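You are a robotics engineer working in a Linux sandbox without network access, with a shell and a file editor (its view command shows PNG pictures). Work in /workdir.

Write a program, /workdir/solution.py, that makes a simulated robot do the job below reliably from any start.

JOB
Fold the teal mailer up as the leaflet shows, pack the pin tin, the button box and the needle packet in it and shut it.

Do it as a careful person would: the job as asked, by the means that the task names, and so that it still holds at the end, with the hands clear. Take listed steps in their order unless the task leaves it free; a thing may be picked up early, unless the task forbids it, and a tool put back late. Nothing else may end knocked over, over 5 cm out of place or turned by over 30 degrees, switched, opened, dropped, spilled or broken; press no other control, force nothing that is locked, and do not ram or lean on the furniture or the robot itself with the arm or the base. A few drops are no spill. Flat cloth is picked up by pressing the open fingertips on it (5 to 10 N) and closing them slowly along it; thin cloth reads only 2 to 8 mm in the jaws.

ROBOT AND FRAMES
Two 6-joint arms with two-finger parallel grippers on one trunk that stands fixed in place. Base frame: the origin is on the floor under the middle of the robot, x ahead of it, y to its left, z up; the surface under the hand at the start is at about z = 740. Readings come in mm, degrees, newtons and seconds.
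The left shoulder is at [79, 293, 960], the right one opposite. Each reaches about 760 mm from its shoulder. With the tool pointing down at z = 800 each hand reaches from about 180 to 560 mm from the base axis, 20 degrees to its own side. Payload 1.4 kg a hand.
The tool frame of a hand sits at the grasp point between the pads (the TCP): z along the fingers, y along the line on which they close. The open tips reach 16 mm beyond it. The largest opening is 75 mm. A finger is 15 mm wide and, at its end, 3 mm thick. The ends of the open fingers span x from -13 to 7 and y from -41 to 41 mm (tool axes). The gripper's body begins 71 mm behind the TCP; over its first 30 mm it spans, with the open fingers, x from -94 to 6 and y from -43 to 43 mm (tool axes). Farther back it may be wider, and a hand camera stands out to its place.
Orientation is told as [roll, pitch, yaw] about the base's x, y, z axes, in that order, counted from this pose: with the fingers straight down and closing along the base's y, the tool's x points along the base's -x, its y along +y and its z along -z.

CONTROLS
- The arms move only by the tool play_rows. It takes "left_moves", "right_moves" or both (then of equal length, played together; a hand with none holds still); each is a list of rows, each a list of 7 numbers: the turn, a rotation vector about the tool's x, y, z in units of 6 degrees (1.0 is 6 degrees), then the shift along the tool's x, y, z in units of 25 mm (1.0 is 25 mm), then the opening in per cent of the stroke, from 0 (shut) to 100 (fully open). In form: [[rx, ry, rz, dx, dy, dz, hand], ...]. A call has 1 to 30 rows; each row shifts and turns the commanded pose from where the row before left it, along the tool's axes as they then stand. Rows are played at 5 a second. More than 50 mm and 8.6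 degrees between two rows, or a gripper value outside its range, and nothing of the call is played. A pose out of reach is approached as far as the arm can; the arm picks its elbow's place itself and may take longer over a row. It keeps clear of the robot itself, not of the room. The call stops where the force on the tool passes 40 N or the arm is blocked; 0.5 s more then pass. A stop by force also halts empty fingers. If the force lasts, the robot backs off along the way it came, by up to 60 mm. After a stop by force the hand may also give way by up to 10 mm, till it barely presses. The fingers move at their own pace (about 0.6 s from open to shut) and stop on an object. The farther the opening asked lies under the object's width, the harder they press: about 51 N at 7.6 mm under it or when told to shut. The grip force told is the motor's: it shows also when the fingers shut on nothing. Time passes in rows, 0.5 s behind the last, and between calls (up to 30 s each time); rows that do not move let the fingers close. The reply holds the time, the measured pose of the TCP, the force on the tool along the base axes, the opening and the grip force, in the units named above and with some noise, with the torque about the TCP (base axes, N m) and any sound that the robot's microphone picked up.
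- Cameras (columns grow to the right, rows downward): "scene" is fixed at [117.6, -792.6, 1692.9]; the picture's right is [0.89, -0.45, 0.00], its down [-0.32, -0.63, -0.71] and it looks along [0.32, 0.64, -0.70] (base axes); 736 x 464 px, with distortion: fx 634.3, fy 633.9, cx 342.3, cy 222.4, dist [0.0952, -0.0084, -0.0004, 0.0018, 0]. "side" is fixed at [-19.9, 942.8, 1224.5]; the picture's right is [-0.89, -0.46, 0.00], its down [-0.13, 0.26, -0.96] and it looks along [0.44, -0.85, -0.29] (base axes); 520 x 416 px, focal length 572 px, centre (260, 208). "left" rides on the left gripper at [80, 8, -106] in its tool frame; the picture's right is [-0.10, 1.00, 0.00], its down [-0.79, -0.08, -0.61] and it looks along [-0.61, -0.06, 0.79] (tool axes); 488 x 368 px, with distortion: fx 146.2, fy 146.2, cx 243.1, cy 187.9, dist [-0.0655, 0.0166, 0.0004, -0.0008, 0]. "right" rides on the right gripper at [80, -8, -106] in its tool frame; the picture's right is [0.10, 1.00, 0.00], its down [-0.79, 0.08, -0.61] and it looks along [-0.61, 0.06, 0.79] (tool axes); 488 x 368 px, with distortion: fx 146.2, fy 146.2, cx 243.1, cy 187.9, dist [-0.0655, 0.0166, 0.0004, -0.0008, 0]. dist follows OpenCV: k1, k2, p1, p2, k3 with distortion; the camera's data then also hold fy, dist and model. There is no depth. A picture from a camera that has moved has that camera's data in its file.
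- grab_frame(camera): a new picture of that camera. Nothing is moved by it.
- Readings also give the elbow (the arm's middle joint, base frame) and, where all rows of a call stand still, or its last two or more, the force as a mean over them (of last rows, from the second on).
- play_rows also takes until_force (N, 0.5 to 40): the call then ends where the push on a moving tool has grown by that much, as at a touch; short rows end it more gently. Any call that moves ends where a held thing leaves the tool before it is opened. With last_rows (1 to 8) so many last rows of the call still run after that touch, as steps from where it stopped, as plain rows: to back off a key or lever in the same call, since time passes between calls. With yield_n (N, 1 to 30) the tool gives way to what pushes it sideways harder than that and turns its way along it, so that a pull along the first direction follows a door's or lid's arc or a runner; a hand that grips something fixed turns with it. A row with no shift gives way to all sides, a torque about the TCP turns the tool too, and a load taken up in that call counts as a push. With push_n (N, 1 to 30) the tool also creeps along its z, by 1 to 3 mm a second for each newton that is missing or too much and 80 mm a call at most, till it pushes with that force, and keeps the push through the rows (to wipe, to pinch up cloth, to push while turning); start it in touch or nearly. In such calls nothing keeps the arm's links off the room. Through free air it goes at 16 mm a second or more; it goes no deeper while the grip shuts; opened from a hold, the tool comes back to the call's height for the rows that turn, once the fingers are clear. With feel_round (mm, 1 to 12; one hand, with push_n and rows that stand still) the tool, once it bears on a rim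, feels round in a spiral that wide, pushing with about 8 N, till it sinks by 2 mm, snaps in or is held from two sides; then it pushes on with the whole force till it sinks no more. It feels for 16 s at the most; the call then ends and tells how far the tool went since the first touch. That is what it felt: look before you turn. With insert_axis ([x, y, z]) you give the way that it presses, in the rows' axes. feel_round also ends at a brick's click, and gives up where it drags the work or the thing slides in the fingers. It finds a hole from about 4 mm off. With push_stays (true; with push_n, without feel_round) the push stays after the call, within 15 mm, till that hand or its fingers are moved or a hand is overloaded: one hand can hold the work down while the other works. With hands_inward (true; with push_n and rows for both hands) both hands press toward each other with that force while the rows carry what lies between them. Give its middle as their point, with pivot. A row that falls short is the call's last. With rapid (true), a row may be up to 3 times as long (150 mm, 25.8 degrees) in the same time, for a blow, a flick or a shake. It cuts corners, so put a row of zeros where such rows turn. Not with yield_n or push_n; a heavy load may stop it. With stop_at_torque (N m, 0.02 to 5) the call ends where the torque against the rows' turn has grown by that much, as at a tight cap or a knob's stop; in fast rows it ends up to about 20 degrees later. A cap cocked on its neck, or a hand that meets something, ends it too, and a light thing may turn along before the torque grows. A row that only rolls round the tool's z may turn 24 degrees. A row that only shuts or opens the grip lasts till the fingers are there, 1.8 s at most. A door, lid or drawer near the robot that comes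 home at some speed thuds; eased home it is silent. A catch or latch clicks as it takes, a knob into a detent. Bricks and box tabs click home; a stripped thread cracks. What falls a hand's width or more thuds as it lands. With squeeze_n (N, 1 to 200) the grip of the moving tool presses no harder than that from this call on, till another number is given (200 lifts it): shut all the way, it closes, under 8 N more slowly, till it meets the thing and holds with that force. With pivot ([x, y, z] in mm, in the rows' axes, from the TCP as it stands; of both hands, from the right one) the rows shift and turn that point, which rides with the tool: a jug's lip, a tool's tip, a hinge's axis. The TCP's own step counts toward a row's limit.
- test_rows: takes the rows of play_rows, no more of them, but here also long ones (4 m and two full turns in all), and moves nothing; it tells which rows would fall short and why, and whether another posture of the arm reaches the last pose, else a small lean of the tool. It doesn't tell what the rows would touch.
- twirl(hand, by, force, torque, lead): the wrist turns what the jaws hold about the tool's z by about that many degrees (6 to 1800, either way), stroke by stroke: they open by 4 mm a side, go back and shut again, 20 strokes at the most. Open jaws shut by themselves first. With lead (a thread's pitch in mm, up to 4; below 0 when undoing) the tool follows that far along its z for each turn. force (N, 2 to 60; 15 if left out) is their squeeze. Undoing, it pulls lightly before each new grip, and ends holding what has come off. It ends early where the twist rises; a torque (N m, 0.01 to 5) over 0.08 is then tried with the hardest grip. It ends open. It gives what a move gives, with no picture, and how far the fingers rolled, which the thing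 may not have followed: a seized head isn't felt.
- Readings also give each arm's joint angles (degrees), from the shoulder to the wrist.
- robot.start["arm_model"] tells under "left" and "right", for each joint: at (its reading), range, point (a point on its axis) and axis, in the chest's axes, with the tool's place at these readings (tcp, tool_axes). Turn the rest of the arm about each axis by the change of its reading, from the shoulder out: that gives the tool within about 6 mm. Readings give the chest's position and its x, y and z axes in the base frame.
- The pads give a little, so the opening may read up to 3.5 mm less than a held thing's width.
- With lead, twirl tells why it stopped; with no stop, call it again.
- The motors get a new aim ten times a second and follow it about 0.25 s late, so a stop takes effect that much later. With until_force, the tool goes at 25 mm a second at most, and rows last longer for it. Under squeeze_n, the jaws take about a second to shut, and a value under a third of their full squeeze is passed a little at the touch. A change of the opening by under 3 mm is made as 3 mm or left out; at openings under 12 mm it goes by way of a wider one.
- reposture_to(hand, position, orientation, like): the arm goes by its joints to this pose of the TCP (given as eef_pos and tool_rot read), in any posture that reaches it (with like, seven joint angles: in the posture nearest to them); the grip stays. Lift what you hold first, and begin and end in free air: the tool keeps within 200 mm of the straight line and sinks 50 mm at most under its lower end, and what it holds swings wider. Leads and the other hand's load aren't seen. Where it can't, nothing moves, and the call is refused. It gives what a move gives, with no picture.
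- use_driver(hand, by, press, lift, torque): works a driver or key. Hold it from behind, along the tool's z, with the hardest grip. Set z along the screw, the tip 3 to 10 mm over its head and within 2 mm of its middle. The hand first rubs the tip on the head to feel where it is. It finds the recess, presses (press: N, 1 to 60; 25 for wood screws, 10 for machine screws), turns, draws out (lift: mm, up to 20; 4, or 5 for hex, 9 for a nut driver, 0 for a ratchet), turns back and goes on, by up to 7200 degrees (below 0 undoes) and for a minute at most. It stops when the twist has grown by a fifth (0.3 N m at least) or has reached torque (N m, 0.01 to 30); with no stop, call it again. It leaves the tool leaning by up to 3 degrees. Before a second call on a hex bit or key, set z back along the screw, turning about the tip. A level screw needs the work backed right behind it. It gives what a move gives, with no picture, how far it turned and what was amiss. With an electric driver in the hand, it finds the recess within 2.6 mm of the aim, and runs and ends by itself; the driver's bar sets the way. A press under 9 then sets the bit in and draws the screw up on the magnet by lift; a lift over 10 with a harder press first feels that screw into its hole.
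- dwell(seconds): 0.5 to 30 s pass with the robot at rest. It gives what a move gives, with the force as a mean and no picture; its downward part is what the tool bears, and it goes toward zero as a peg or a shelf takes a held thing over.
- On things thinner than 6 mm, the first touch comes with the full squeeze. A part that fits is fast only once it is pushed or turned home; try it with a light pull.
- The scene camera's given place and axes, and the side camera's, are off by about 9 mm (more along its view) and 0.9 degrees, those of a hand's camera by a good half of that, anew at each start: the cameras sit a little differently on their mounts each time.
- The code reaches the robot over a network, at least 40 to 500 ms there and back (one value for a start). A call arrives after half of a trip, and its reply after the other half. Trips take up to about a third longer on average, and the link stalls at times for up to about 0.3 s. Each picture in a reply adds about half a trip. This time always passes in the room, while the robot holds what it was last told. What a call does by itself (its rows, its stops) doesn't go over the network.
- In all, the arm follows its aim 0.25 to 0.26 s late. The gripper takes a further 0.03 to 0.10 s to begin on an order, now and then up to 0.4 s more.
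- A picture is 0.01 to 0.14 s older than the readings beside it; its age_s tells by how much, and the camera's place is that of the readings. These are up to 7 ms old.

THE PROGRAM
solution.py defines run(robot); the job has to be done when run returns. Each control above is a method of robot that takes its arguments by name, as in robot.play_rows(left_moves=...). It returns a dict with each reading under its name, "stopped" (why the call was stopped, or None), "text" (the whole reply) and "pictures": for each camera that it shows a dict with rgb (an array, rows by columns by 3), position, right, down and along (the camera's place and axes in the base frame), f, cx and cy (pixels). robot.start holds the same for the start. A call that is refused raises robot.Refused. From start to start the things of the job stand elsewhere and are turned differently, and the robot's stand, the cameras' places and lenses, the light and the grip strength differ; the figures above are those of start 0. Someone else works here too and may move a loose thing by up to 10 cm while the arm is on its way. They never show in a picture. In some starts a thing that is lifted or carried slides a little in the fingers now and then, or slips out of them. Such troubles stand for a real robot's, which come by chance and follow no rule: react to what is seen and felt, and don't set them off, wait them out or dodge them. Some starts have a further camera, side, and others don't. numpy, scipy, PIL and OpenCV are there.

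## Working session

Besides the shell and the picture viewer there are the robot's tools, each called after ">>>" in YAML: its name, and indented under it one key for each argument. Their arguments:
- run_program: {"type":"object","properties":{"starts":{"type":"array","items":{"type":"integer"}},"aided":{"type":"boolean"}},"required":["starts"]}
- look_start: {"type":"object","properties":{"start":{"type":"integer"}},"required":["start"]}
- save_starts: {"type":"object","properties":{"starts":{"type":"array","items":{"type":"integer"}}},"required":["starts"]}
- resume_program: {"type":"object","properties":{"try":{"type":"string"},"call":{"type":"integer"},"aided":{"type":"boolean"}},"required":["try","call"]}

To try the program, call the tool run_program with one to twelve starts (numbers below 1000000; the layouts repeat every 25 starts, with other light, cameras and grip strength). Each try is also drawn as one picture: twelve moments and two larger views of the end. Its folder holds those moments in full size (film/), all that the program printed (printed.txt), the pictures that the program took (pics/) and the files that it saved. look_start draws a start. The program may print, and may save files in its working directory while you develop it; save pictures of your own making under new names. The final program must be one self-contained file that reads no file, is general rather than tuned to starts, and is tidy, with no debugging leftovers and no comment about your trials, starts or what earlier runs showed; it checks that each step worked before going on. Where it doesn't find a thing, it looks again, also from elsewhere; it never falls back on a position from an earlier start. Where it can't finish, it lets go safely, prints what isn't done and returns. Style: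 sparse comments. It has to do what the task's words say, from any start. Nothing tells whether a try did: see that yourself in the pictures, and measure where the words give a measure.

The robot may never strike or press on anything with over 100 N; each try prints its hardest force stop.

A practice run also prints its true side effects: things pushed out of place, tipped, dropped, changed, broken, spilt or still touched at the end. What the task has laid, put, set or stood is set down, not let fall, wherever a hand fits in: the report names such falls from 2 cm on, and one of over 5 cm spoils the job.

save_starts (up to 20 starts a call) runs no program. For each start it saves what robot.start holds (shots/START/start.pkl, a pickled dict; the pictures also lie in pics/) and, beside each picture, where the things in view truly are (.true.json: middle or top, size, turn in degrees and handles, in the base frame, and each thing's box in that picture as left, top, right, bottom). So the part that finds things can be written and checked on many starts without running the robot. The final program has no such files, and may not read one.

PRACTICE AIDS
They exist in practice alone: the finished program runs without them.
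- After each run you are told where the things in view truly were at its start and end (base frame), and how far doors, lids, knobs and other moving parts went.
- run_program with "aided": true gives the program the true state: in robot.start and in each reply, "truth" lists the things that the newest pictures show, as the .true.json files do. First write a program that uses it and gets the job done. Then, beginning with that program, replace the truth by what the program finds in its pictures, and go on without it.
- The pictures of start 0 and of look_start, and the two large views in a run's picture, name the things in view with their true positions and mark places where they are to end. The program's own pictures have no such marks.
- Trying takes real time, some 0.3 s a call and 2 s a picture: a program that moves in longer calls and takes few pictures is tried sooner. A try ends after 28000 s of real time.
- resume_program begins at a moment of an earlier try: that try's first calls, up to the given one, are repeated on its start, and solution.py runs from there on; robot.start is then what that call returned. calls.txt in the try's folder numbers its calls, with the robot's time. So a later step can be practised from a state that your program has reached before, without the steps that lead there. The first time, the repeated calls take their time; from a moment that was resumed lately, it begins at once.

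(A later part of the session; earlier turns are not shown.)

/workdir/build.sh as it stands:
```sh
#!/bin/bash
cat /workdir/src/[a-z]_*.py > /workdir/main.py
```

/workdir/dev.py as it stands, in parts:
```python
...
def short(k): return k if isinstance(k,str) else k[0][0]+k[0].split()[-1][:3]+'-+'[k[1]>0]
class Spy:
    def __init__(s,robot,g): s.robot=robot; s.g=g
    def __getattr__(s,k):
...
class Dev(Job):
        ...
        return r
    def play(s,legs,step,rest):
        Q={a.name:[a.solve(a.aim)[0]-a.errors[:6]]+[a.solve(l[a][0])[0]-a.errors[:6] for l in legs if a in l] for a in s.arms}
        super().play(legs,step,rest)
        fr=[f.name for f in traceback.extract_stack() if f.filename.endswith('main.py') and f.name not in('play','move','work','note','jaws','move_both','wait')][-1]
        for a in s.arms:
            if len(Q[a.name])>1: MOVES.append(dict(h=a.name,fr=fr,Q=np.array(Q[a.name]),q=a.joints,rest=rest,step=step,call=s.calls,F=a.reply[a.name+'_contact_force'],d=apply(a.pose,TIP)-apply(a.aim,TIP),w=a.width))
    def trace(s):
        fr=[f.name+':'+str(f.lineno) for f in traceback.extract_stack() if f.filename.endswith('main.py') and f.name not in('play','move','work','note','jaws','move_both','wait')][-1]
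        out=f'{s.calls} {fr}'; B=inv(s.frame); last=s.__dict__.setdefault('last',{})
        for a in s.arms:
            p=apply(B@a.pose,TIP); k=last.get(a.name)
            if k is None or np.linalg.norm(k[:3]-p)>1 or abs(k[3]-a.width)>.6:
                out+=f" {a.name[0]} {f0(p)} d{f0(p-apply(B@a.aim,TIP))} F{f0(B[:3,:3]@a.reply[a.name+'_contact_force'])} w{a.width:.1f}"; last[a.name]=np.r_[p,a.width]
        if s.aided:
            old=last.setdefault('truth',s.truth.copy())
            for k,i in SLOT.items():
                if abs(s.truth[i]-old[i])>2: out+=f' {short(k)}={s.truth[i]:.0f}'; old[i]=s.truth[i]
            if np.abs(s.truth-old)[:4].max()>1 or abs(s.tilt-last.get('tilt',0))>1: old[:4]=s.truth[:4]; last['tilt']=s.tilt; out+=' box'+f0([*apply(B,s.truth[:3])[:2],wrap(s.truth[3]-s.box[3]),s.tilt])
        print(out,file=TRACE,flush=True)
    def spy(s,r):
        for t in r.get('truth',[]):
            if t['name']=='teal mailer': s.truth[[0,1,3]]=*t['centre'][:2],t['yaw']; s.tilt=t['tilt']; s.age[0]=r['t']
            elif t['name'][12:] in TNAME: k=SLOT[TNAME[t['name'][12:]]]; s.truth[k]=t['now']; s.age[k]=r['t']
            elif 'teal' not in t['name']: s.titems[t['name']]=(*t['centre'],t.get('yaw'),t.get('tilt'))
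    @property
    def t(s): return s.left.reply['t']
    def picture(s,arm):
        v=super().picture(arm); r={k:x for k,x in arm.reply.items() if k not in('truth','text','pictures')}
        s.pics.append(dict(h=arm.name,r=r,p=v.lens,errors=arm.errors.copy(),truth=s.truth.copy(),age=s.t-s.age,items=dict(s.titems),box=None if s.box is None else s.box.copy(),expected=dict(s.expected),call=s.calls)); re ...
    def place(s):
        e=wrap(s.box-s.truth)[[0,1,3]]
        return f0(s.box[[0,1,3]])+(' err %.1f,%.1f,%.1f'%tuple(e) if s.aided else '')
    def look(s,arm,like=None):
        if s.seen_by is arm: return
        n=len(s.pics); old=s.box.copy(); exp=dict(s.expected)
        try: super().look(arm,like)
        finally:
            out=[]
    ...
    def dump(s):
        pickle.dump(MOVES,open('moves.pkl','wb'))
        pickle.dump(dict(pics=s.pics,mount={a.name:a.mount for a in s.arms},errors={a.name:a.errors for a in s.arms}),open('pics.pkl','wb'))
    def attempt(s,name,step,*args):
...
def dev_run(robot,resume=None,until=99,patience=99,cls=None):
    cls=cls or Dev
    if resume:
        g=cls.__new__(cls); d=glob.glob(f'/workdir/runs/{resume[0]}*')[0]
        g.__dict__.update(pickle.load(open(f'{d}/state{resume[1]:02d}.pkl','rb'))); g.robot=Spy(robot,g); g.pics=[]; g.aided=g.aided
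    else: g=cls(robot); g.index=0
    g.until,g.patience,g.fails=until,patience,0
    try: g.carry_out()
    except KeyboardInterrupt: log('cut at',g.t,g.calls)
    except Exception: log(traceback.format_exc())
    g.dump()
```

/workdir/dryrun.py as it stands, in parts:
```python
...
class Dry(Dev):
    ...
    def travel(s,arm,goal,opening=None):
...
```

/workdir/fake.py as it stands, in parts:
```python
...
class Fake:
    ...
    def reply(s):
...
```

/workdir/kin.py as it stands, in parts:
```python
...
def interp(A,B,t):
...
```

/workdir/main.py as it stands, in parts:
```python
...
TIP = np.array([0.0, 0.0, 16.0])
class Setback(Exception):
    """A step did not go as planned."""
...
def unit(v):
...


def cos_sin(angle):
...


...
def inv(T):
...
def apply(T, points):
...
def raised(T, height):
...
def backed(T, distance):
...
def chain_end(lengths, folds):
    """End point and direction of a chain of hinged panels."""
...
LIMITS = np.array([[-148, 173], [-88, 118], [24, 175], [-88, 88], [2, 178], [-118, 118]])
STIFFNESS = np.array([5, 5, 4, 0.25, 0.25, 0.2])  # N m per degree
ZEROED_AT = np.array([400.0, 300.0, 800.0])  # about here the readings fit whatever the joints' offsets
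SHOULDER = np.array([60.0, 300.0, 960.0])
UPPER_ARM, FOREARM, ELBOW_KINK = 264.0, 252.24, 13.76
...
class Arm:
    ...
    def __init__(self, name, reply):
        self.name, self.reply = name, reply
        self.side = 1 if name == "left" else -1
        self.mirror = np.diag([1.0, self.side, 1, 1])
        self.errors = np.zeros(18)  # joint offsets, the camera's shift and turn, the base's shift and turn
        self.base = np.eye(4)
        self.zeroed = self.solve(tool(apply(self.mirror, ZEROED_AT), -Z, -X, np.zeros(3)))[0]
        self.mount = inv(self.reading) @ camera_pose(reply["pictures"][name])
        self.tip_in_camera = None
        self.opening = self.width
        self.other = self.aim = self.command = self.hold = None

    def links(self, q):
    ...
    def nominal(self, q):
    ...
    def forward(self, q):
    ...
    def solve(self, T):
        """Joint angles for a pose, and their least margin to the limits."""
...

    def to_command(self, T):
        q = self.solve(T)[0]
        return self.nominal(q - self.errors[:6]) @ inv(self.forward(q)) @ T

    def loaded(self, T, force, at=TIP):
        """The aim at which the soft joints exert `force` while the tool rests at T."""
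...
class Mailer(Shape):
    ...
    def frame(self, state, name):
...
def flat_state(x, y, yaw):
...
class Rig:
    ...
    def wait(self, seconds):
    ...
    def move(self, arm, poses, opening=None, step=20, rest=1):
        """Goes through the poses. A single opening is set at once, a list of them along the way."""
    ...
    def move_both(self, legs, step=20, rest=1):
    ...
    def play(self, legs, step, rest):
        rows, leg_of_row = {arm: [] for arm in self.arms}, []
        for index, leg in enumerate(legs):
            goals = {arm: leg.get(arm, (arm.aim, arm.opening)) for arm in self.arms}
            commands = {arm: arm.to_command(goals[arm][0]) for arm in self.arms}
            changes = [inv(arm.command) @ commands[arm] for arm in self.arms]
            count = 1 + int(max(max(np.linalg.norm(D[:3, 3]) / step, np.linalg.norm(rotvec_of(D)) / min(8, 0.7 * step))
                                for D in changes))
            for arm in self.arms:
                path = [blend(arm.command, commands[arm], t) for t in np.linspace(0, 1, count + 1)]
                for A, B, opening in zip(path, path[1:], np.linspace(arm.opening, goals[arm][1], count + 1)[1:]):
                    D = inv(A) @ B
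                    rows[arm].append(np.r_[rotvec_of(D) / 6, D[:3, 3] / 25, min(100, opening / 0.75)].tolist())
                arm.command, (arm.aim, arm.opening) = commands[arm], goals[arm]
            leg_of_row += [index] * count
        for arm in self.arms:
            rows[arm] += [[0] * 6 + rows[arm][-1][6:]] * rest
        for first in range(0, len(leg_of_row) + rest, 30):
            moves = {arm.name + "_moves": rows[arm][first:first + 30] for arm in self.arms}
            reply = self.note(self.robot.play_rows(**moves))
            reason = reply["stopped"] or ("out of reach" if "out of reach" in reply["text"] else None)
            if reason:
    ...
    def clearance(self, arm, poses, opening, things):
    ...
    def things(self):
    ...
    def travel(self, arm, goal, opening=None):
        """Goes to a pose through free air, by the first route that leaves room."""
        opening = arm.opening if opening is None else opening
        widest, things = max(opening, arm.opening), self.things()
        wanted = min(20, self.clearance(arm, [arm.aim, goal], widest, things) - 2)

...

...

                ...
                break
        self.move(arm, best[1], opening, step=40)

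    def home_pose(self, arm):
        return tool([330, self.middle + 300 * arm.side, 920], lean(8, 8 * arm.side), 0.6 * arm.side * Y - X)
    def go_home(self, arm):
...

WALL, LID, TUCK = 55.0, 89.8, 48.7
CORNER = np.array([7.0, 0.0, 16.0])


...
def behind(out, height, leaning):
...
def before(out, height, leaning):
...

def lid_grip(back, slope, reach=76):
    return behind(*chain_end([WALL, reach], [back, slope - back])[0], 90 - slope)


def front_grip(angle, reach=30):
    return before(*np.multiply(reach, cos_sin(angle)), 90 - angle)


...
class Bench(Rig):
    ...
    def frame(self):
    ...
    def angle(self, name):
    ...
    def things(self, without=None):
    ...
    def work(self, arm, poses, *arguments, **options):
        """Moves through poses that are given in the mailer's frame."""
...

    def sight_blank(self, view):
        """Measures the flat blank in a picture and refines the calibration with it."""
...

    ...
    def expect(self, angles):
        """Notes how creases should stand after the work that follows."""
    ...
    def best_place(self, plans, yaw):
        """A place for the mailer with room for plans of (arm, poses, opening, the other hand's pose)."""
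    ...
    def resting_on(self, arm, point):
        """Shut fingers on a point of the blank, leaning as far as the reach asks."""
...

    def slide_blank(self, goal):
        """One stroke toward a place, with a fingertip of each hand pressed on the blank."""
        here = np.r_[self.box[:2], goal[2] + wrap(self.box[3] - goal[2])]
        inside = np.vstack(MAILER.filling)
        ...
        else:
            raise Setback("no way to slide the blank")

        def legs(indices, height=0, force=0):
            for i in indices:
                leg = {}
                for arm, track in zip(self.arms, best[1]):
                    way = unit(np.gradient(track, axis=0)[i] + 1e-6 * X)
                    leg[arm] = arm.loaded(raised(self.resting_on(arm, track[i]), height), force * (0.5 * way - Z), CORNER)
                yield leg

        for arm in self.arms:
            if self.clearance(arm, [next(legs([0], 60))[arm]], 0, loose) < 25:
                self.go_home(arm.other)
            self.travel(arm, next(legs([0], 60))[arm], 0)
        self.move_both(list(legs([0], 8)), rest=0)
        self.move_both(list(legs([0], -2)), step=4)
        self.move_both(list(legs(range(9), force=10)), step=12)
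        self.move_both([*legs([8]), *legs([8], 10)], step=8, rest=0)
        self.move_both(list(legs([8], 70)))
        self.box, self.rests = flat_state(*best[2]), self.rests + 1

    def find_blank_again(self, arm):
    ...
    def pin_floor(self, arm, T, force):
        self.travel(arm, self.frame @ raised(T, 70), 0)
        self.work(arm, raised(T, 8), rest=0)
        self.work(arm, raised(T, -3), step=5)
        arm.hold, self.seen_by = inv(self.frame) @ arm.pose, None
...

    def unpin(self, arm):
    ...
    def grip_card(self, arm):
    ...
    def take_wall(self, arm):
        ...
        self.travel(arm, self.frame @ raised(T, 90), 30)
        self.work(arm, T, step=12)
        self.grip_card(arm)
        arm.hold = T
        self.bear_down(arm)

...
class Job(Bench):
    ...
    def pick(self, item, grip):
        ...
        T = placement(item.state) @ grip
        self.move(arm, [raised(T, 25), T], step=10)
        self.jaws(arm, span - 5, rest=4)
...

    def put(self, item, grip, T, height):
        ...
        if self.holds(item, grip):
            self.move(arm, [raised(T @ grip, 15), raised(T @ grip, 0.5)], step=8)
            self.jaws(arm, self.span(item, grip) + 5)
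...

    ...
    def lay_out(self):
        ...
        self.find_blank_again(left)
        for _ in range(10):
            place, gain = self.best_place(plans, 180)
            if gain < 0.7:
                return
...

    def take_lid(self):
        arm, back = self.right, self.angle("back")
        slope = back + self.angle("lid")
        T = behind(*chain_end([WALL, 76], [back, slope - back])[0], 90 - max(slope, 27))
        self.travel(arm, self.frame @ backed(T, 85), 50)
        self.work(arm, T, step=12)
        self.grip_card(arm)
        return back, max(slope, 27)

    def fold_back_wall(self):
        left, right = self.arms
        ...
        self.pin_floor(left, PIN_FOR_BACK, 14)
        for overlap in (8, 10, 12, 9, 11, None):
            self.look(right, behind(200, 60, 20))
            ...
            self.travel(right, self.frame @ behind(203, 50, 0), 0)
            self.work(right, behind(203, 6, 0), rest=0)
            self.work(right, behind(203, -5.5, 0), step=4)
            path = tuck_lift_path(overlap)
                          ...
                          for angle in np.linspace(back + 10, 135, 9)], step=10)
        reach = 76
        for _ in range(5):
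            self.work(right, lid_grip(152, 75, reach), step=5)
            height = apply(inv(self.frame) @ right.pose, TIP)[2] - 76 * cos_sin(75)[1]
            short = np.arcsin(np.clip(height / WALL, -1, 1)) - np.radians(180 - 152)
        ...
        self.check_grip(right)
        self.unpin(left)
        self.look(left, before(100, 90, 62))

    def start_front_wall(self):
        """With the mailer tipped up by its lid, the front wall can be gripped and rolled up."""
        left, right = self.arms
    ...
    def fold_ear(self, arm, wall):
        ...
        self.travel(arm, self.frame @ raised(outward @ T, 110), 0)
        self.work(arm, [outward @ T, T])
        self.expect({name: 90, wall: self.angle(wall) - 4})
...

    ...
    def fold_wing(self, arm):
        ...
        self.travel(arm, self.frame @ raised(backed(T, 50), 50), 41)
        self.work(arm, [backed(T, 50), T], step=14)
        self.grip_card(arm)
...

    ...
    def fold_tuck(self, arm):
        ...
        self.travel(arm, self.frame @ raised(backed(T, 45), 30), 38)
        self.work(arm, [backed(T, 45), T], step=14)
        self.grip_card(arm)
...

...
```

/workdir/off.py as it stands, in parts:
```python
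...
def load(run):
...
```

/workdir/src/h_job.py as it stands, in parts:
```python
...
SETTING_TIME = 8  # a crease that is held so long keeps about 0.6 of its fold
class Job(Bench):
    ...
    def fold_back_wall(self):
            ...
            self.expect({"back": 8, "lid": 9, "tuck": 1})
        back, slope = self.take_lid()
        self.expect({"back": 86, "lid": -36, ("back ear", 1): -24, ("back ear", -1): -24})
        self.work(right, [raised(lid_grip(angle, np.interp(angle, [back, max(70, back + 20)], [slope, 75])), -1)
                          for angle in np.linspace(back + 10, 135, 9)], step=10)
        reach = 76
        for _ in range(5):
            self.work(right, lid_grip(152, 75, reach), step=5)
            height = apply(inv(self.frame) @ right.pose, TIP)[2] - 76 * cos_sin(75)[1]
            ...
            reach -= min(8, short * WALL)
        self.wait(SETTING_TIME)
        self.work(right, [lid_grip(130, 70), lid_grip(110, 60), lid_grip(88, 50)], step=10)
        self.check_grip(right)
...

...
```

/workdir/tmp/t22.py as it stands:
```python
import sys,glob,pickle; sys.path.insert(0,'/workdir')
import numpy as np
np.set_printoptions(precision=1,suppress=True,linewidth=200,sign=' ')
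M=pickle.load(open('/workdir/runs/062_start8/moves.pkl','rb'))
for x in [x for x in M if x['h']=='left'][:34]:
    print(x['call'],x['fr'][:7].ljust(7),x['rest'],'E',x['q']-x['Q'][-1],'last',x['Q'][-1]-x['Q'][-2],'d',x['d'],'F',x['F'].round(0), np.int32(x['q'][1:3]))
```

```bash
cd /workdir && sed -i "s/x\['F'\].round(0)/np.int32(np.round(x['F']))/" tmp/t22.py && python3 tmp/t22.py | sed 's/  */ /g'
```

```text
1 travel 1 E [-0.1 -0.3 -0. 0.3 0.4 -0.2] last [ 3.8 1.2 0.5 -0.9 -0.8 0.6] d [-0.9 2. 1.6] F [ 0 0 1] [ 16 97]
5 travel 1 E [ 0.2 0.2 -0.3 0.3 -0. 0.1] last [ 3.5 0.1 -0.2 -1. -0.4 3.6] d [-0.2 -0.9 0.6] F [-2 0 0] [ 17 95]
19 travel 1 E [-0.1 0.3 -0. -0.1 -0.3 0.4] last [ 2.8 -0.5 2.2 -4.6 1.1 -7.5] d [ 0. 0.7 -2.8] F [ 1 -2 0] [ 10 124]
21 travel 1 E [-0.2 -0.5 0.2 -0.8 -0.2 -1. ] last [ 0.6 2.8 -4.8 2.4 1.6 0.8] d [ 2.6 -2.2 5.3] F [-1 3 0] [ 52 51]
24 travel 1 E [ 0.2 -1.6 2.9 -1.7 0.6 0. ] last [-1.7 0.2 -0.5 1.4 -2.6 7.8] d [-1.8 1.4 -0.4] F [ 2 0 0] [ 55 43]
26 travel 1 E [ 0.1 0.6 -1.1 1. -0.7 0.2] last [ 3.6 -3.3 3.3 -0.7 6.4 2.1] d [-2.4 -1.4 -0.3] F [ 1 -2 1] [ 29 68]
28 travel 1 E [-0.2 0.2 -0.3 -0. 0.4 -0.5] last [-1.6 -1.6 4.9 -7. -3.1 2.4] d [ 3.1 1.1 -0.9] F [ 2 -1 0] [ 17 107]
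30 travel 1 E [-0.2 -0.4 0.5 -0.3 -0.4 0.4] last [-1.7 -0.1 -0.7 3.8 -0.6 -7.6] d [-0.6 -0.2 0.1] F [-2 0 0] [ 15 97]
32 travel 1 E [ 0.5 -0.2 0.4 -0.1 -0.1 0.6] last [ 0.1 2.1 -0.8 -1.6 0.1 -7.7] d [-3.3 -3. 0.3] F [-2 1 1] [ 38 89]
34 pick 1 E [ 0.3 -0.2 -0.1 0.4 -0.2 0.5] last [ 0. 2.9 1.3 -4.2 -0. 0. ] d [-2.2 -2.6 1.5] F [ 0 0 0] [ 44 91]
35 pick 4 E [ 0.2 -0.1 -0.1 0.4 -0.2 0.2] last [ 0. 0. 0. 0. 0. 0.] d [-1.9 -2.2 1.1] F [ 0 0 1] [ 44 91]
36 put 0 E [ 0.3 0.2 0.3 -0.3 -0.2 0.3] last [-0.1 -4.4 -2.4 6.8 0. -0.1] d [-2.2 -2.2 -2.4] F [ 3 -1 -1] [ 40 89]
37 travel 1 E [ 0.2 -0.1 0.2 -0.1 -0.5 -0.6] last [-1.6 0.2 -0.4 -0.7 0.8 7.5] d [-0.7 -2.2 -0.4] F [-3 -1 1] [ 43 84]
38 put 1 E [ 0.1 -0.3 0.1 0.4 -0.5 -0.4] last [ 0. 1.6 0.7 -2.3 0. 0. ] d [-1.5 -1.9 1.4] F [-3 0 4] [ 47 86]
39 put 3 E [ 0.1 -0.3 0.2 0.4 -0.5 -0.2] last [ 0. 0. 0. 0. 0. 0.] d [-1.6 -2.2 1.4] F [-1 0 0] [ 47 87]
40 put 1 E [ 0.3 0.4 -0.1 -0.1 -0.5 -0.2] last [-0. -4.2 -2.4 6.6 -0. -0. ] d [-0.9 -2.7 -2.7] F [ 1 -1 0] [ 44 84]
41 travel 1 E [ 0.3 -0.4 0.5 0.1 -0.5 -0.4] last [ 1.2 2.9 -4.4 -3.9 3.8 3.8] d [-2.1 -3.8 -0.2] F [-4 1 1] [ 61 58]
43 pick 1 E [ 0.2 -0.3 0.1 0.7 -0.1 0.3] last [ 0. 2.8 0.4 -3.2 0. 0. ] d [-1.8 -2.6 0.5] F [-1 0 1] [ 68 56]
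44 pick 4 E [ 0.2 -0.4 0.7 -0.3 -0.1 0.2] last [ 0. 0. 0. 0. 0. 0.] d [-1.5 -2.4 0. ] F [ 0 0 0] [ 68 56]
45 put 0 E [ 0.2 0.2 0.3 -0.3 -0. 0.2] last [-0. -4.2 -1.1 5.3 -0. -0. ] d [-1. -2.4 -2.9] F [ 5 -2 0] [ 65 55]
46 travel 1 E [ 0.3 -0.7 1.2 -0.9 0.1 0.4] last [-0.9 0.5 -0.6 3.1 -4.3 -7.5] d [-0.6 -1.9 0.2] F [-2 -1 0] [ 69 42]
47 put 1 E [ 0.2 -0.6 1.1 -0.5 0.1 0.2] last [ 0. 1.3 0.7 -2. -0. 0. ] d [-1.8 -1.3 0.3] F [ 0 0 1] [ 72 45]
48 put 3 E [ 0.2 -0.5 1.1 -0.4 -0. 0.2] last [ 0. 0. 0. 0. 0. 0.] d [-2.2 -1.8 0. ] F [-4 -1 1] [ 72 45]
49 put 1 E [ 0.3 -0.1 1.3 -1.1 -0. 0.3] last [-0. -3.1 -2.9 6. 0. -0.1] d [-2.1 -2.1 -5.5] F [ 0 0 0] [ 69 42]
51 travel 1 E [ 0.2 -0.1 0.2 0.2 -0.4 -0.2] last [ 3.9 -2.6 2.4 -1.6 2.7 0.4] d [-3.6 -0.7 -1. ] F [ 1 0 0] [ 30 77]
53 travel 1 E [ 0. -0.4 0. 0. -0.2 0.1] last [-1.2 1.5 -0.4 -1.3 0.7 7.7] d [-0.3 -1.7 3.1] F [-1 0 1] [ 48 72]
55 slide_b 0 E [-0. -0.6 0.3 -0.1 -0.2 0.1] last [ 0.1 4.7 3.8 -8.5 0. 0.1] d [ 0.4 -0.7 4. ] F [ 0 0 0] [ 52 76]
56 slide_b 1 E [-0.1 -0.7 0.2 0.1 -0.2 0.1] last [ 0. 1.1 0.4 -1.5 0. 0. ] d [ 0.5 -0.4 4.6] F [ 0 0 2] [ 53 76]
57 slide_b 1 E [ 0.3 -0.9 -0.1 -5.4 -1.8 1.1] last [-1.5 -3.3 6. -2.8 0.1 -0. ] d [ 20.8 -21.5 3.5] F [ 3 -4 12] [ 33 113]
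58 slide_b 0 E [ 0. -0. 0.2 -0.4 -0.2 0.6] last [-0. -1.5 -0.4 1.9 -0. -0. ] d [ 0.4 -1.7 -0.1] F [ 1 -1 -1] [ 32 112]
59 slide_b 1 E [ 0.1 -0.2 0.4 -0.5 -0.2 0.6] last [-0.1 -7.5 -4.5 12. -0. -0.1] d [-0.8 -1. -0.5] F [ 0 0 -1] [ 24 108]
60 travel 1 E [-0. -0.3 0.5 -0.5 -0.1 0.7] last [-3.8 -1.5 -0.8 4.3 -1. -4.2] d [-0.8 -0.5 -0.6] F [ 1 0 0] [ 12 102]
64 travel 1 E [ 0.3 -0.1 -0. 0.1 -0.6 -0.1] last [ 4. 3. -1.6 -3.7 0.9 3.7] d [-2.3 -3.5 0.9] F [ 3 0 0] [ 38 87]
66 slide_b 0 E [ 0.2 -0.8 0.7 -0.2 -0.5 -0.1] last [ 0.1 5.4 3.7 -9.1 0. 0.1] d [-2.8 -1.8 2.9] F [ 0 0 1] [ 43 92]
```

```bash
cd /workdir && cat > tmp/t23.py <<'EOF'
import sys,glob,pickle; sys.path.insert(0,'/workdir')
import numpy as np
np.set_printoptions(precision=2,suppress=True,linewidth=200,sign=' ')
for d in sorted(glob.glob('/workdir/runs/062*')):
    M=pickle.load(open(d+'/moves.pkl','rb'))
    for h in('left','right'):
        m=[x for x in M if x['h']==h and x['q'][2]>72 and np.linalg.norm(x['d'])<7.5 and x['rest']>0 and abs(x['F'][2])<2.5]
        E=np.array([x['q']-x['Q'][-1] for x in m]); lo,hi=np.percentile(E,[12,88],axis=0)
        print(d[-2:],h[0],len(m),'mid',(lo+hi)/2,'half',(hi-lo)/2)
EOF
python3 tmp/t23.py
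```

```text
t1 l 32 mid [ 0.09 -0.13  0.13  0.1  -0.25 -0.  ] half [ 0.25  0.49  0.44  0.42  0.3   0.38]
t1 r 17 mid [-0.08 -0.   -0.03  0.1  -0.15  0.05] half [ 0.17  0.6   0.56  0.49  0.53  0.54]
21 l 53 mid [ 0.09 -0.16  0.08  0.13 -0.27 -0.12] half [ 0.25  0.45  0.46  0.42  0.34  0.4 ]
21 r 36 mid [-0.04 -0.13 -0.01  0.1   0.01  0.07] half [ 0.21  0.33  0.25  0.37  0.53  0.73]
t8 l 19 mid [ 0.11 -0.09  0.22  0.02 -0.22  0.16] half [ 0.23  0.32  0.31  0.34  0.26  0.4 ]
t8 r 17 mid [ 0.04 -0.13 -0.06 -0.03  0.02  0.13] half [ 0.14  0.55  0.48  0.53  0.61  0.38]
t9 l 34 mid [ 0.1  -0.09  0.09  0.04 -0.19 -0.02] half [ 0.17  0.32  0.29  0.37  0.24  0.31]
t9 r 30 mid [-0.08 -0.17 -0.19  0.38 -0.12  0.19] half [ 0.14  0.35  0.59  0.52  0.38  0.49]
```

```bash
cd /workdir && ./trc 062_start21 78 124 | grep -v travel | cut -c1-130 | sed 's/slide_blank//; s/ w0.0//g'
```

```text
78 :1114 l -135,-77,71 d1,1,-1 F0,0,-1 r 18,122,72 d0,1,-0 F0,0,-1
85 :1110 l 18,-72,14 d3,3,4 F0,0,2 r -31,172,11 d4,-2,1 F1,0,0
86 :1111 l 19,-72,3 d4,3,3 F0,-0,1 r -32,172,1 d3,-1,1 F1,0,1
87 :1112 l -40,-65,2 d6,2,3 F1,-1,1 r -21,176,-0 d-28,-9,3 F-7,-1,13 box2,6,-1,0
88 :1113 l -22,-71,13 d3,3,0 F0,0,-1 r -21,178,11 d2,-2,-1 F1,1,-2
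89 :1114 l -23,-71,72 d2,2,-0 F0,-1,-1 r -21,178,70 d2,-2,-2 F0,-1,-2
96 :1110 l 49,-74,13 d1,0,3 F1,-1,2 r 14,170,12 d0,-3,1 F1,1,0
97 :1111 l 49,-74,3 d2,0,3 F-1,-0,1 r 15,170,2 d1,-3,2 F-0,-0,1
98 :1112 l -8,-82,1 d4,7,3 F1,2,3 r 33,163,0 d-17,-4,2 F-5,1,7 box2,-2,-3,0
99 :1113 l 4,-84,12 d0,-1,-0 F-1,1,-2 r 25,164,13 d1,-3,0 F-0,-1,-1
100 :1114 l 4,-84,72 d0,-0,-0 F-0,0,-1 r 26,163,72 d3,-3,-1 F-1,1,-1
107 :1110 l 2,-60,15 d3,-1,5 F0,-0,1 r -44,215,11 d-2,2,1 F0,0,0
108 :1111 l 2,-60,5 d3,-1,4 F-0,0,2 r -45,216,2 d-2,2,1 F-0,-1,2
109 :1112 l -56,-46,3 d2,-3,3 F-1,0,1 r -43,227,1 d-27,0,3 F-5,-0,10 box-5,11,-0,0
110 :1113 l -36,-58,13 d2,-1,1 F-1,1,-1 r -48,223,11 d-2,4,-1 F-0,-0,-1
111 :1114 l -36,-58,74 d1,-1,1 F0,1,-1 r -48,223,73 d-1,3,1 F0,0,0
117 :1110 l -22,-73,13 d4,3,3 F-0,-0,1 r 23,154,14 d1,-2,4 F0,1,1
118 :1111 l -22,-73,3 d4,3,2 F1,-0,1 r 24,154,4 d1,-2,3 F-0,-1,1
119 :1112 l -66,-76,1 d10,9,4 F2,2,7 r 37,140,1 d-1,-2,3 F1,1,1 box-27,-2,-3,0
120 :1113 l -56,-79,11 d2,2,-2 F0,0,-0 r 19,142,14 d1,-3,2 F-1,-1,-1
121 :1114 l -56,-79,73 d3,2,0 F-1,1,-1 r 19,142,74 d1,-2,2 F0,0,-1
```

```bash
cd /workdir && cat > ed.py <<'EOF'
import glob
def rep(a,b,n=1):
    hits=[(p,open(p).read()) for p in sorted(glob.glob('/workdir/src/*.py'))]
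    c=sum(s.count(a) for p,s in hits)
    assert c==n or (n==0 and c>0),(c,a)
    for p,s in hits:
        if a in s: open(p,'w').write(s.replace(a,b))
def func(name,new,cls_indent='    '):
    import re
    pat=re.compile(r'^'+cls_indent+r'def '+name+r'\(.*?(?=\n\n+'+r'(?:'+cls_indent+r'(?:def |@)|\S)|\n*\Z)',re.S|re.M)
    hits=[(p,open(p).read()) for p in sorted(glob.glob('/workdir/src/*.py'))]
    hits=[(p,s) for p,s in hits if pat.search(s)]
    assert len(hits)==1 and len(pat.findall(hits[0][1]))==1,(name,len(hits))
    p,s=hits[0]; open(p,'w').write(pat.sub(lambda m:new.strip('\n'),s))
EOF
python3 - <<'EOF'
from ed import *
rep("""STIFFNESS = np.array([5, 5, 4, 0.25, 0.25, 0.2])  # N m per degree
""","""STIFFNESS = np.array([5, 5, 4, 0.25, 0.25, 0.2])  # N m per degree
FRICTION = np.array([0.18, 0.3, 0.2, 0.35, 0.3, 0.4])  # degrees by which a joint trails its aim
""")
rep("""        self.other = self.aim = self.command = self.hold = None
""","""        self.lead, self.trim = np.zeros((2, 6))  # what the commands add against friction and against sag
        self.other = self.aim = self.command = self.hold = None
""")
func("to_command",'''
    def aim_at(self, T):
        """Sets the aim and returns the command that takes the tool there."""
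        q = self.solve(T)[0]
        self.aim, self.lead = T, np.clip(self.lead + q - self.solve(self.aim)[0], -FRICTION, FRICTION)
        return self.nominal(q - self.errors[:6] + self.lead + self.trim) @ inv(self.forward(q)) @ T

    def true_up(self):
        """At rest in free air: has the next command make up for what the tool is off its aim."""
        miss = self.solve(self.aim)[0] - self.solve(self.pose)[0]
        strain = self.lead + miss
        self.trim = np.clip(self.trim + strain - np.clip(strain, -FRICTION, FRICTION), -1.2, 1.2)
        self.lead = np.clip(strain + 3 * miss, -FRICTION, FRICTION)
''')
rep("""            commands = {arm: arm.to_command(goals[arm][0]) for arm in self.arms}""","""            commands = {arm: arm.aim_at(goals[arm][0]) for arm in self.arms}""")
rep("""                arm.command, (arm.aim, arm.opening) = commands[arm], goals[arm]""","""                arm.command, arm.opening = commands[arm], goals[arm][1]""")
rep("""        self.move(arm, best[1], opening, step=40)
""","""        self.move(arm, best[1], opening, step=40)
        arm.true_up()
""")
rep("""    def sight_blank(self, view):""","""    def approach(self, arm, poses, step=12):
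        self.work(arm, poses, step=step)
        arm.true_up()

    def sight_blank(self, view):""")
rep("""    @property
    def width(self):""","""    @property
    def force(self):
        return np.array(self.reply[self.name + "_contact_force"])

    @property
    def width(self):""")
# sliding
rep('''        def legs(indices, height=0, force=0):
            for i in indices:
                leg = {}
                for arm, track in zip(self.arms, best[1]):
                    way = unit(np.gradient(track, axis=0)[i] + 1e-6 * X)
                    leg[arm] = arm.loaded(raised(self.resting_on(arm, track[i]), height), force * (0.5 * way - Z), CORNER)
                yield leg

        for arm in self.arms:
            if self.clearance(arm, [next(legs([0], 60))[arm]], 0, loose) < 25:
                self.go_home(arm.other)
            self.travel(arm, next(legs([0], 60))[arm], 0)
        self.move_both(list(legs([0], 8)), rest=0)
        self.move_both(list(legs([0], -2)), step=4)
        self.move_both(list(legs(range(9), force=10)), step=12)
        self.move_both([*legs([8]), *legs([8], 10)], step=8, rest=0)
        self.move_both(list(legs([8], 70)))
        self.box, self.rests = flat_state(*best[2]), self.rests + 1
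''','''        return dict(zip(self.arms, best[1])), best[2]

    def slide_blank(self, goal):
        """One stroke toward a place, with a fingertip of each hand pressed on the blank."""
        def over(i, height):
            return {arm: raised(self.resting_on(arm, tracks[arm][i]), height) for arm in self.arms}

        def pressing(i):
            ways = {arm: unit(np.gradient(tracks[arm], axis=0)[i] + 1e-6 * X) * (i > 0) for arm in self.arms}
            return {arm: arm.loaded(T, 9 * (0.55 * ways[arm] - Z) + extra[arm], CORNER) for arm, T in over(i, 0).items()}

        tracks, end = self.plan_slide(goal)
        extra = {arm: np.zeros(3) for arm in self.arms}
        for arm, T in over(0, 60).items():
            if self.clearance(arm, [T], 0, self.things()) < 25:
                self.go_home(arm.other)
            self.travel(arm, T, 0)
        self.move_both([over(0, 8)], rest=0)
        self.move_both([over(0, -2)], step=4)
        for stage in ([0], [0], [1, 2], [3, 4], [5, 6], [7, 8], [8]):
            self.move_both([pressing(i) for i in stage], step=12, rest=0)
            for arm in self.arms:
                lag = (tracks[arm][stage[-1]] - apply(arm.pose, CORNER)) * [1, 1, 0] * (stage[-1] > 0)
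                extra[arm] = np.clip(extra[arm] + 0.15 * lag + 0.7 * (arm.force[2] - 10) * Z, -12, 7)
        self.move_both([{arm: raised(arm.pose, height) for arm in self.arms} for height in (1, 10)], step=8, rest=0)
        self.move_both([over(8, 70)])
        self.box, self.rests = flat_state(*end), self.rests + 1
''')
rep('''    def slide_blank(self, goal):
        """One stroke toward a place, with a fingertip of each hand pressed on the blank."""
        here =''','''    def plan_slide(self, goal):
        """Each fingertip's track for one stroke toward a place, and where that leaves the blank."""
        here =''')
rep('''            raise Setback("no way to slide the blank")

        return''','''            raise Setback("no way to slide the blank")
        return''')
rep("""        for _ in range(10):
            place, gain = self.best_place(plans, 180)
            if gain < 0.7:""","""        for strokes in range(10):
            place, gain = self.best_place(plans, 180)
            if gain < 0.7 + 0.02 * strokes**2:""")
# lid grip
rep("def lid_grip(back, slope, reach=76):","def lid_grip(back, slope, reach=LID_REACH):")
rep("WALL, LID, TUCK = 55.0, 89.8, 48.7\n","WALL, LID, TUCK = 55.0, 89.8, 48.7\nLID_REACH = 67.0  # from the lid's crease to the fingertips that hold it\n")
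func("take_lid",'''
    def take_lid(self):
        arm, back = self.right, self.angle("back")
        slope = back + self.angle("lid")
        T = behind(*chain_end([WALL, LID_REACH], [back, slope - back])[0], 90 - max(slope, 27))
        self.travel(arm, self.frame @ backed(T, 95), 50)
        self.work(arm, [backed(T, 25), T], [50, 32], step=12)
        self.grip_card(arm)
        return back, max(slope, 27)
''')
rep("        reach = 76\n","        reach = LID_REACH\n")
rep("[2] - 76 * cos_sin(75)[1]","[2] - LID_REACH * cos_sin(75)[1]")
rep("for overlap in (8, 10, 12, 9, 11, None):","for overlap in (10, 12, 9, 11, 14, None):")
rep("self.work(right, behind(203, 6, 0), rest=0)\n            self.work(right, behind(203, -5.5, 0), step=4)","self.approach(right, behind(203, 8, 0), 20)\n            self.work(right, behind(203, -4.5, 0), step=4)")
rep("""        self.unpin(left)
        self.look(left, before(100, 90, 62))
""","""        self.unpin(left)
        self.look(left, before(100, 90, 62))
        if self.angle("back") < 70:
            raise Setback("the back wall does not stand")
""")
rep("""        self.work(arm, raised(T, 8), rest=0)
        self.work(arm, raised(T, -3), step=5)""","""        self.approach(arm, raised(T, 8), 20)
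        self.work(arm, raised(T, -3), step=5)""")
rep("""        self.work(arm, T, step=12)
        self.grip_card(arm)
        arm.hold = T""","""        self.approach(arm, T)
        self.grip_card(arm)
        arm.hold = T""")
rep("self.move(arm, [raised(T, 25), T], step=10)","self.move(arm, raised(T, 22), step=12)\n        arm.true_up()\n        self.move(arm, T, step=10)")
rep("""            self.move(arm, [raised(T @ grip, 15), raised(T @ grip, 0.5)], step=8)""","""            self.move(arm, raised(T @ grip, height - 15), step=12)
            arm.true_up()
            self.move(arm, raised(T @ grip, 0.5), step=8)""")
rep("self.work(arm, [outward @ T, T])","self.approach(arm, [outward @ T, T], 20)")
rep("self.work(arm, [backed(T, 45), T], step=14)","self.approach(arm, backed(T, 45))\n        self.work(arm, T, step=14)",2)
rep("self.work(arm, [backed(T, 50), T], step=14)","self.approach(arm, backed(T, 50))\n        self.work(arm, T, step=14)")
EOF
sed -i 's/s.robot=robot; s.g=g/s.robot=robot; s.g=g/' dev.py
python3 - <<'EOF'
s=open('/workdir/dev.py').read()
a=s.index("    def play(s,legs"); b=s.index("    def trace(s):")
s=s[:a]+s[b:]
s=s.replace("        pickle.dump(MOVES,open('moves.pkl','wb'))\n","")
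s=s.replace("g.aided=g.aided","[a.__dict__.setdefault(k,np.zeros(6)) for a in g.arms for k in('lead','trim')]")
s=s.replace("'jaws','move_both','wait')","'jaws','move_both','wait','approach')")
open('/workdir/dev.py','w').write(s)
EOF
./build.sh; python3 dryrun.py 1 8| grep -E "==|=-|other|Error|Trace|total|blank at|Setback" | cut -c1-170 | sed 's/  */ /g'
cat > solution.py <<'EOF'
import sys; sys.path.insert(0,'/workdir')
from dev import *
def run(robot): dev_run(robot,('060',5),patience=0)
EOF
```

```text
== start 1
 blank at 335,-116,-119
 blank at 380,6,173
fold the back wall 74s cpu 3 looks4 l:table=-6
fold the front wall 80s cpu 4 looks2 l:things=4 r:table=-3
fold the tuck 45s cpu 2 looks2 l:other=3
total 917.8000000000416
== start 8
 blank at 470,-118,152
 blank at 416,74,189
lay the blank out 33s cpu 7 looks0 l:table=-11 r:table=7
fold the back wall 71s cpu 2 looks4 l:table=-4 r:reel=1
fold the front wall 81s cpu 3 looks2 l:other=9 l:things=6 r:table=-10
fold the tuck 47s cpu 3 looks2 l~joint=-0 l:other=4 l:joint=-13
total 928.6000000000428
```

>>> resume_program:
  try: "060_start0"
  call: 96
  aided: true

```text
start 0: the program ran to its end; ended at 348 s after 40 calls; force stops 0; side effects: parcel lid is still touched; parcel flap is still touched; picture: runs/063_start0/film.png
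truly, at the start (base frame, mm): teal mailer middle [440.0, -161.0, 741.0], turned -28.0 degrees; pin tin middle [525.0, 182.0, 748.0], turned -11.0 degrees; teal mailer inside top [442.0, -157.0, 743.0], turned -28.0 degrees; button box middle [343.0, 78.0, 748.0], turned -169.0 degrees; needle packet middle [424.0, 98.0, 748.0], turned 112.0 degrees; teal mailer left front ear middle [322.0, -181.0, 741.0], turned to -0.0 degrees (shut 90.0, open 0.0); teal mailer left outer wall middle [346.0, -111.0, 741.0], turned to -0.0 degrees (shut 90.0, open 0.0); teal mailer front wall middle [406.0, -226.0, 741.0], turned to 0.0 degrees (shut 90.0, open 0.0); teal mailer left wall top middle [319.0, -97.0, 741.0], turned to -0.0 degrees (shut 90.0, open 0.0); teal mailer left inner wall middle [292.0, -83.0, 741.0], turned to -0.0 degrees (shut 90.0, open 0.0); teal mailer left back ear middle [390.0, -52.0, 741.0], turned to 0.0 degrees (shut 90.0, open 0.0); teal mailer back wall middle [474.0, -95.0, 741.0], turned to -0.0 degrees (shut 90.0, open 0.0); teal mailer right front ear middle [491.0, -269.0, 741.0], turned to -0.0 degrees (shut 90.0, open 0.0); teal mailer left lid wing middle [431.0, 9.0, 741.0], turned to 0.0 degrees (shut 90.0, open 0.0); teal mailer right outer wall middle [534.0, -210.0, 741.0], turned to -0.0 degrees (shut 90.0, open 0.0); teal mailer right back ear middle [558.0, -140.0, 741.0], turned to 0.0 degrees (shut 90.0, open 0.0)
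truly, at the end (base frame, mm): teal mailer middle [451.0, 31.0, 763.0], turned 174.0 degrees; pin tin middle [525.0, 182.0, 748.0], turned -11.0 degrees; teal mailer inside top [450.0, 27.0, 765.0], turned 174.0 degrees; button box middle [345.0, 195.0, 748.0], turned 180.0 degrees; needle packet middle [417.0, 193.0, 748.0], turned -179.0 degrees; teal mailer tuck flap middle [432.0, -135.0, 882.0], turned to -1.2 degrees (shut 90.0, open 0.0); teal mailer lid middle [437.0, -92.0, 829.0], turned to 22.9 degrees (shut 90.0, open 0.0); teal mailer right lid wing middle [351.0, -82.0, 828.0], turned to 0.2 degrees (shut 90.0, open 0.0); teal mailer left lid wing middle [523.0, -101.0, 829.0], turned to 0.5 degrees (shut 90.0, open 0.0); teal mailer back wall middle [443.0, -40.0, 781.0], turned to 22.1 degrees (shut 90.0, open 0.0); teal mailer right front ear middle [364.0, 113.0, 756.0], turned to 0.5 degrees (shut 90.0, open 0.0); teal mailer front wall middle [459.0, 104.0, 757.0], turned to 1.2 degrees (shut 90.0, open 0.0); teal mailer right back ear middle [349.0, -27.0, 780.0], turned to 0.3 degrees (shut 90.0, open 0.0); teal mailer left back ear middle [537.0, -48.0, 781.0], turned to 0.4 degrees (shut 90.0, open 0.0); teal mailer right outer wall middle [345.0, 42.0, 763.0], turned to -0.1 degrees (shut 90.0, open 0.0); teal mailer right wall top middle [315.0, 46.0, 763.0], turned to -0.2 degrees (shut 90.0, open 0.0)
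truly, parts that move: teal mailer left front ear turns from 90 (shut) to 0 (open) degrees: -0 at the start, -0 to 0.3 on the way, 0.3 at the end; teal mailer left outer wall turns from 90 (shut) to 0 (open) degrees: -0 at the start, -0 to 0.2 on the way, -0 at the end; teal mailer front wall turns from 90 (shut) to 0 (open) degrees: 0 at the start, 0 to 2.5 on the way, 1.2 at the end; teal mailer left wall top turns from 90 (shut) to 0 (open) degrees: -0 at the start, -0 to -0 on the way, -0 at the end; teal mailer left inner wall turns from 90 (shut) to 0 (open) degrees: -0 at the start, -0 to -0 on the way, -0 at the end; teal mailer left back ear turns from 90 (shut) to 0 (open) degrees: 0 at the start, 0 to 0.5 on the way, 0.4 at the end; teal mailer back wall turns from 90 (shut) to 0 (open) degrees: -0 at the start, -0 to 37.1 on the way, 22.1 at the end; teal mailer right front ear turns from 90 (shut) to 0 (open) degrees: -0 at the start, -0 to 0.5 on the way, 0.5 at the end
```

```bash
cd /workdir && ./trc 063; cat runs/063*/log.txt
```

```text
97 travel:761 l 141,-237,180 d-0,0,0 F-1,-0,1 w0.0 r 73,366,182 d0,4,3 F-1,-0,-0 w0.0
98 travel:761 l -27,16,185 d2,6,2 F3,-1,0 w0.0 r 72,362,179 d-1,1,1 F2,1,-0 w0.0
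100 travel:761 l -0,-25,69 d-0,-0,-2 F-1,0,0 w0.0 r 69,363,179 d-1,1,1 F2,1,-0 w0.0
101 pin_floor:1153 l 3,-22,7 d3,3,-2 F0,-1,1 w0.0
102 pin_floor:1154 l 2,-23,2 d2,2,3 F4,-2,6 w0.0
103 pin_floor:1156 l 3,-24,-2 d0,17,18 F-2,-3,20 w0.0
104 travel:761 r -32,32,187 d2,-0,3 F-0,0,1 w0.0
106 travel:761 l 4,-23,-2 d0,17,18 F0,-3,19 w0.0 r -6,252,53 d1,3,2 F0,0,-1 w0.0
107 fold_back_wall:1369 r -7,252,9 d-0,2,0 F0,1,0 w0.0
108 fold_back_wall:1370 r -6,249,-2 d1,-1,1 F-1,1,10 w0.0
109 fold_back_wall:1372 r -6,241,1 d1,8,1 F-1,2,-1 w0.0
110 fold_back_wall:1373 r -5,141,152 d2,-2,2 F-1,0,-0 w0.0
111 fold_back_wall:1374 r -7,273,77 d-0,1,1 F1,-1,1 w0.0
112 travel:761 r 27,117,136 d2,-1,-0 F-2,-1,-1 w0.0
114 travel:761 l 4,-24,-2 d0,17,18 F-0,-3,19 w0.0 r -6,251,50 d1,2,-1 F1,-0,0 w0.0
115 fold_back_wall:1369 r -8,250,9 d-2,1,-0 F0,0,1 w0.0
116 fold_back_wall:1370 r -5,250,-2 d1,0,1 F-1,-0,8 w0.0
117 fold_back_wall:1372 r -5,240,-0 d2,9,0 F1,2,-0 w0.0
118 fold_back_wall:1373 r -6,144,148 d1,2,-1 F0,-0,-2 w0.0 back=24 lid=43 tuck=6
119 fold_back_wall:1374 r -7,274,76 d-0,1,0 F1,-1,1 w0.0 back=4 tuck=1
120 travel:761 r -77,80,143 d0,-2,2 F-3,-2,-0 w0.0
122 travel:761 r 11,251,70 d1,1,1 F-0,0,1 w49.4 lid=14
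123 take_lid:1351 r -3,165,28 d4,-1,1 F1,-0,1 w31.6
124 grip_card:1164 r -2,164,29 d5,-3,3 F-0,-0,2 w2.2 back=1 lid=24
125 fold_back_wall:1378 l 5,-23,-2 d0,18,19 F0,-2,18 w0.0 r 2,83,94 d9,58,-10 F-5,14,11 w2.7 back=30 lid=64 tuck=-2 box0,0,0,0
126 fold_back_wall:1382 r 2,83,79 d9,67,-12 F-3,16,7 w3.0 back=13 lid=84
127 fold_back_wall:1388 l 5,-24,-2 d1,17,19 F1,-4,19 w0.0 box2,-2,-1,0
128 fold_back_wall:1389 r 1,122,86 d8,30,-21 F3,11,4 w2.4 back=28 lid=34
129 unpin:1159 l 1,-25,5 d-2,-2,3 F-0,-3,4 w0.0 r -3,107,96 d4,15,-11 F-0,4,-1 w2.2 front=2 back=37 lid=16 box-3,-18,-1,3
130 unpin:1160 l 2,-24,133 d-2,-1,2 F0,0,-2 w0.0 r -5,96,104 d2,3,-3 F1,-0,-1 w2.2 back=22 lid=23 box-3,-41,0,6
131 travel:761 l -69,-6,180 d-3,-0,0 F1,-1,-2 w0.0
133 travel:761 l 52,23,165 d-1,2,3 F-2,1,0 w0.0
135 travel:761 l 52,-134,108 d2,-0,-4 F1,1,1 w0.0 r -5,95,105 d2,3,-2 F0,1,-1 w2.2 box-4,-43,0,6
[5] fold the back wall t=238 call=96 F15
  look l #0 440,-11,173 err -1.6,-1.6,0.4 mv 2
  look r #1 442,-10,174 err -0.4,-0.8,0.7 mv 1
  look r #2 442,-11,174 err -0.3,-2.0,0.6 mv 1 back -1/0 lid 1/0 tuck 0
  look r #3 442,-11,174 err 0.4,-2.0,-0.4 mv 1 back 6/4 lid 12 tuck 2
  look l #4++ 442,-11,174 err -8.6,-42.0,-0.4 mv 0 back 6/22 lid 12/23 bear+ 1/0 bear- 1/0
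!! Could not fold the back wall: the mailer does not look as it should.
cut at 347.9 136
```

```bash
cd /workdir && python3 - <<'EOF'
from ed import *
rep("""def front_grip(""","""def lid_push(back):
    \"\"\"The held lid drives the back wall; a slight pull keeps the two from buckling while they are in line.\"\"\"
    c, s = cos_sin(back)
    slope = np.interp(back, [5, 40, 100, 135], [27, 37, 62, 75])
    return lid_grip(back, slope, LID_REACH + 2 * (back < 90)), np.array([0, -s, c])


def front_grip(""")
rep("""        return back, max(slope, 27)
""","")
s=open('src/h_job.py').read()
a=s.index("        back, slope = self.take_lid()"); b=s.index("        self.wait(SETTING_TIME)\n        self.work(right, [lid_grip(130")
s=s[:a]+"""        self.take_lid()
        self.expect({"back": 86, "lid": -36, ("back ear", 1): -24, ("back ear", -1): -24})
        legs = [leg for leg in ((15, 25), (32, 40), (50, 60), (72, 85), (100, 115), (128, 140), (152,))
                if leg[-1] > self.angle("back")]
        crease = apply(inv(lid_grip(0, 0)), (46.5 + WALL) * Y)
        self.push(right, [[lid_push(angle) for angle in leg] for leg in legs], 1.5, crease)
"""+s[b:]
open('src/h_job.py','w').write(s)
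func("push",'''
    def push(self, arm, legs, force, at=TIP):
        """Follows legs of (pose, direction) and adapts the force. Returns how far the point `at` fell short."""
        legs = [[(self.frame @ T, self.frame[:3, :3] @ way) for T, way in leg] for leg in legs]
        for count, leg in enumerate(legs + 3 * [legs[-1][-1:]], 1):
            self.move(arm, [arm.loaded(T, force * way, at) for T, way in leg], step=8, rest=0)
            T, way = leg[-1]
            lag, give = (apply(T - arm.pose, at)) @ way, apply(arm.loaded(T, way, at) - T, at) @ way
            force = np.clip(force + 0.8 * lag / give, 0, 25)
            if count >= len(legs) and lag < 1:
                break
        return lag
''')
EOF
./build.sh; python3 dryrun.py 1 | grep -E "==|=-|other|Error|Trace|total|blank at|Setback" | cut -c1-170 | sed 's/  */ /g'
```

```text
== start 1
 blank at 335,-116,-119
 blank at 380,6,173
fold the back wall 78s cpu 2 looks4 l:table=-6
fold the front wall 80s cpu 4 looks2 l:things=4 r:table=-3
fold the tuck 45s cpu 2 looks2 l:other=3
total 921.800000000042
```

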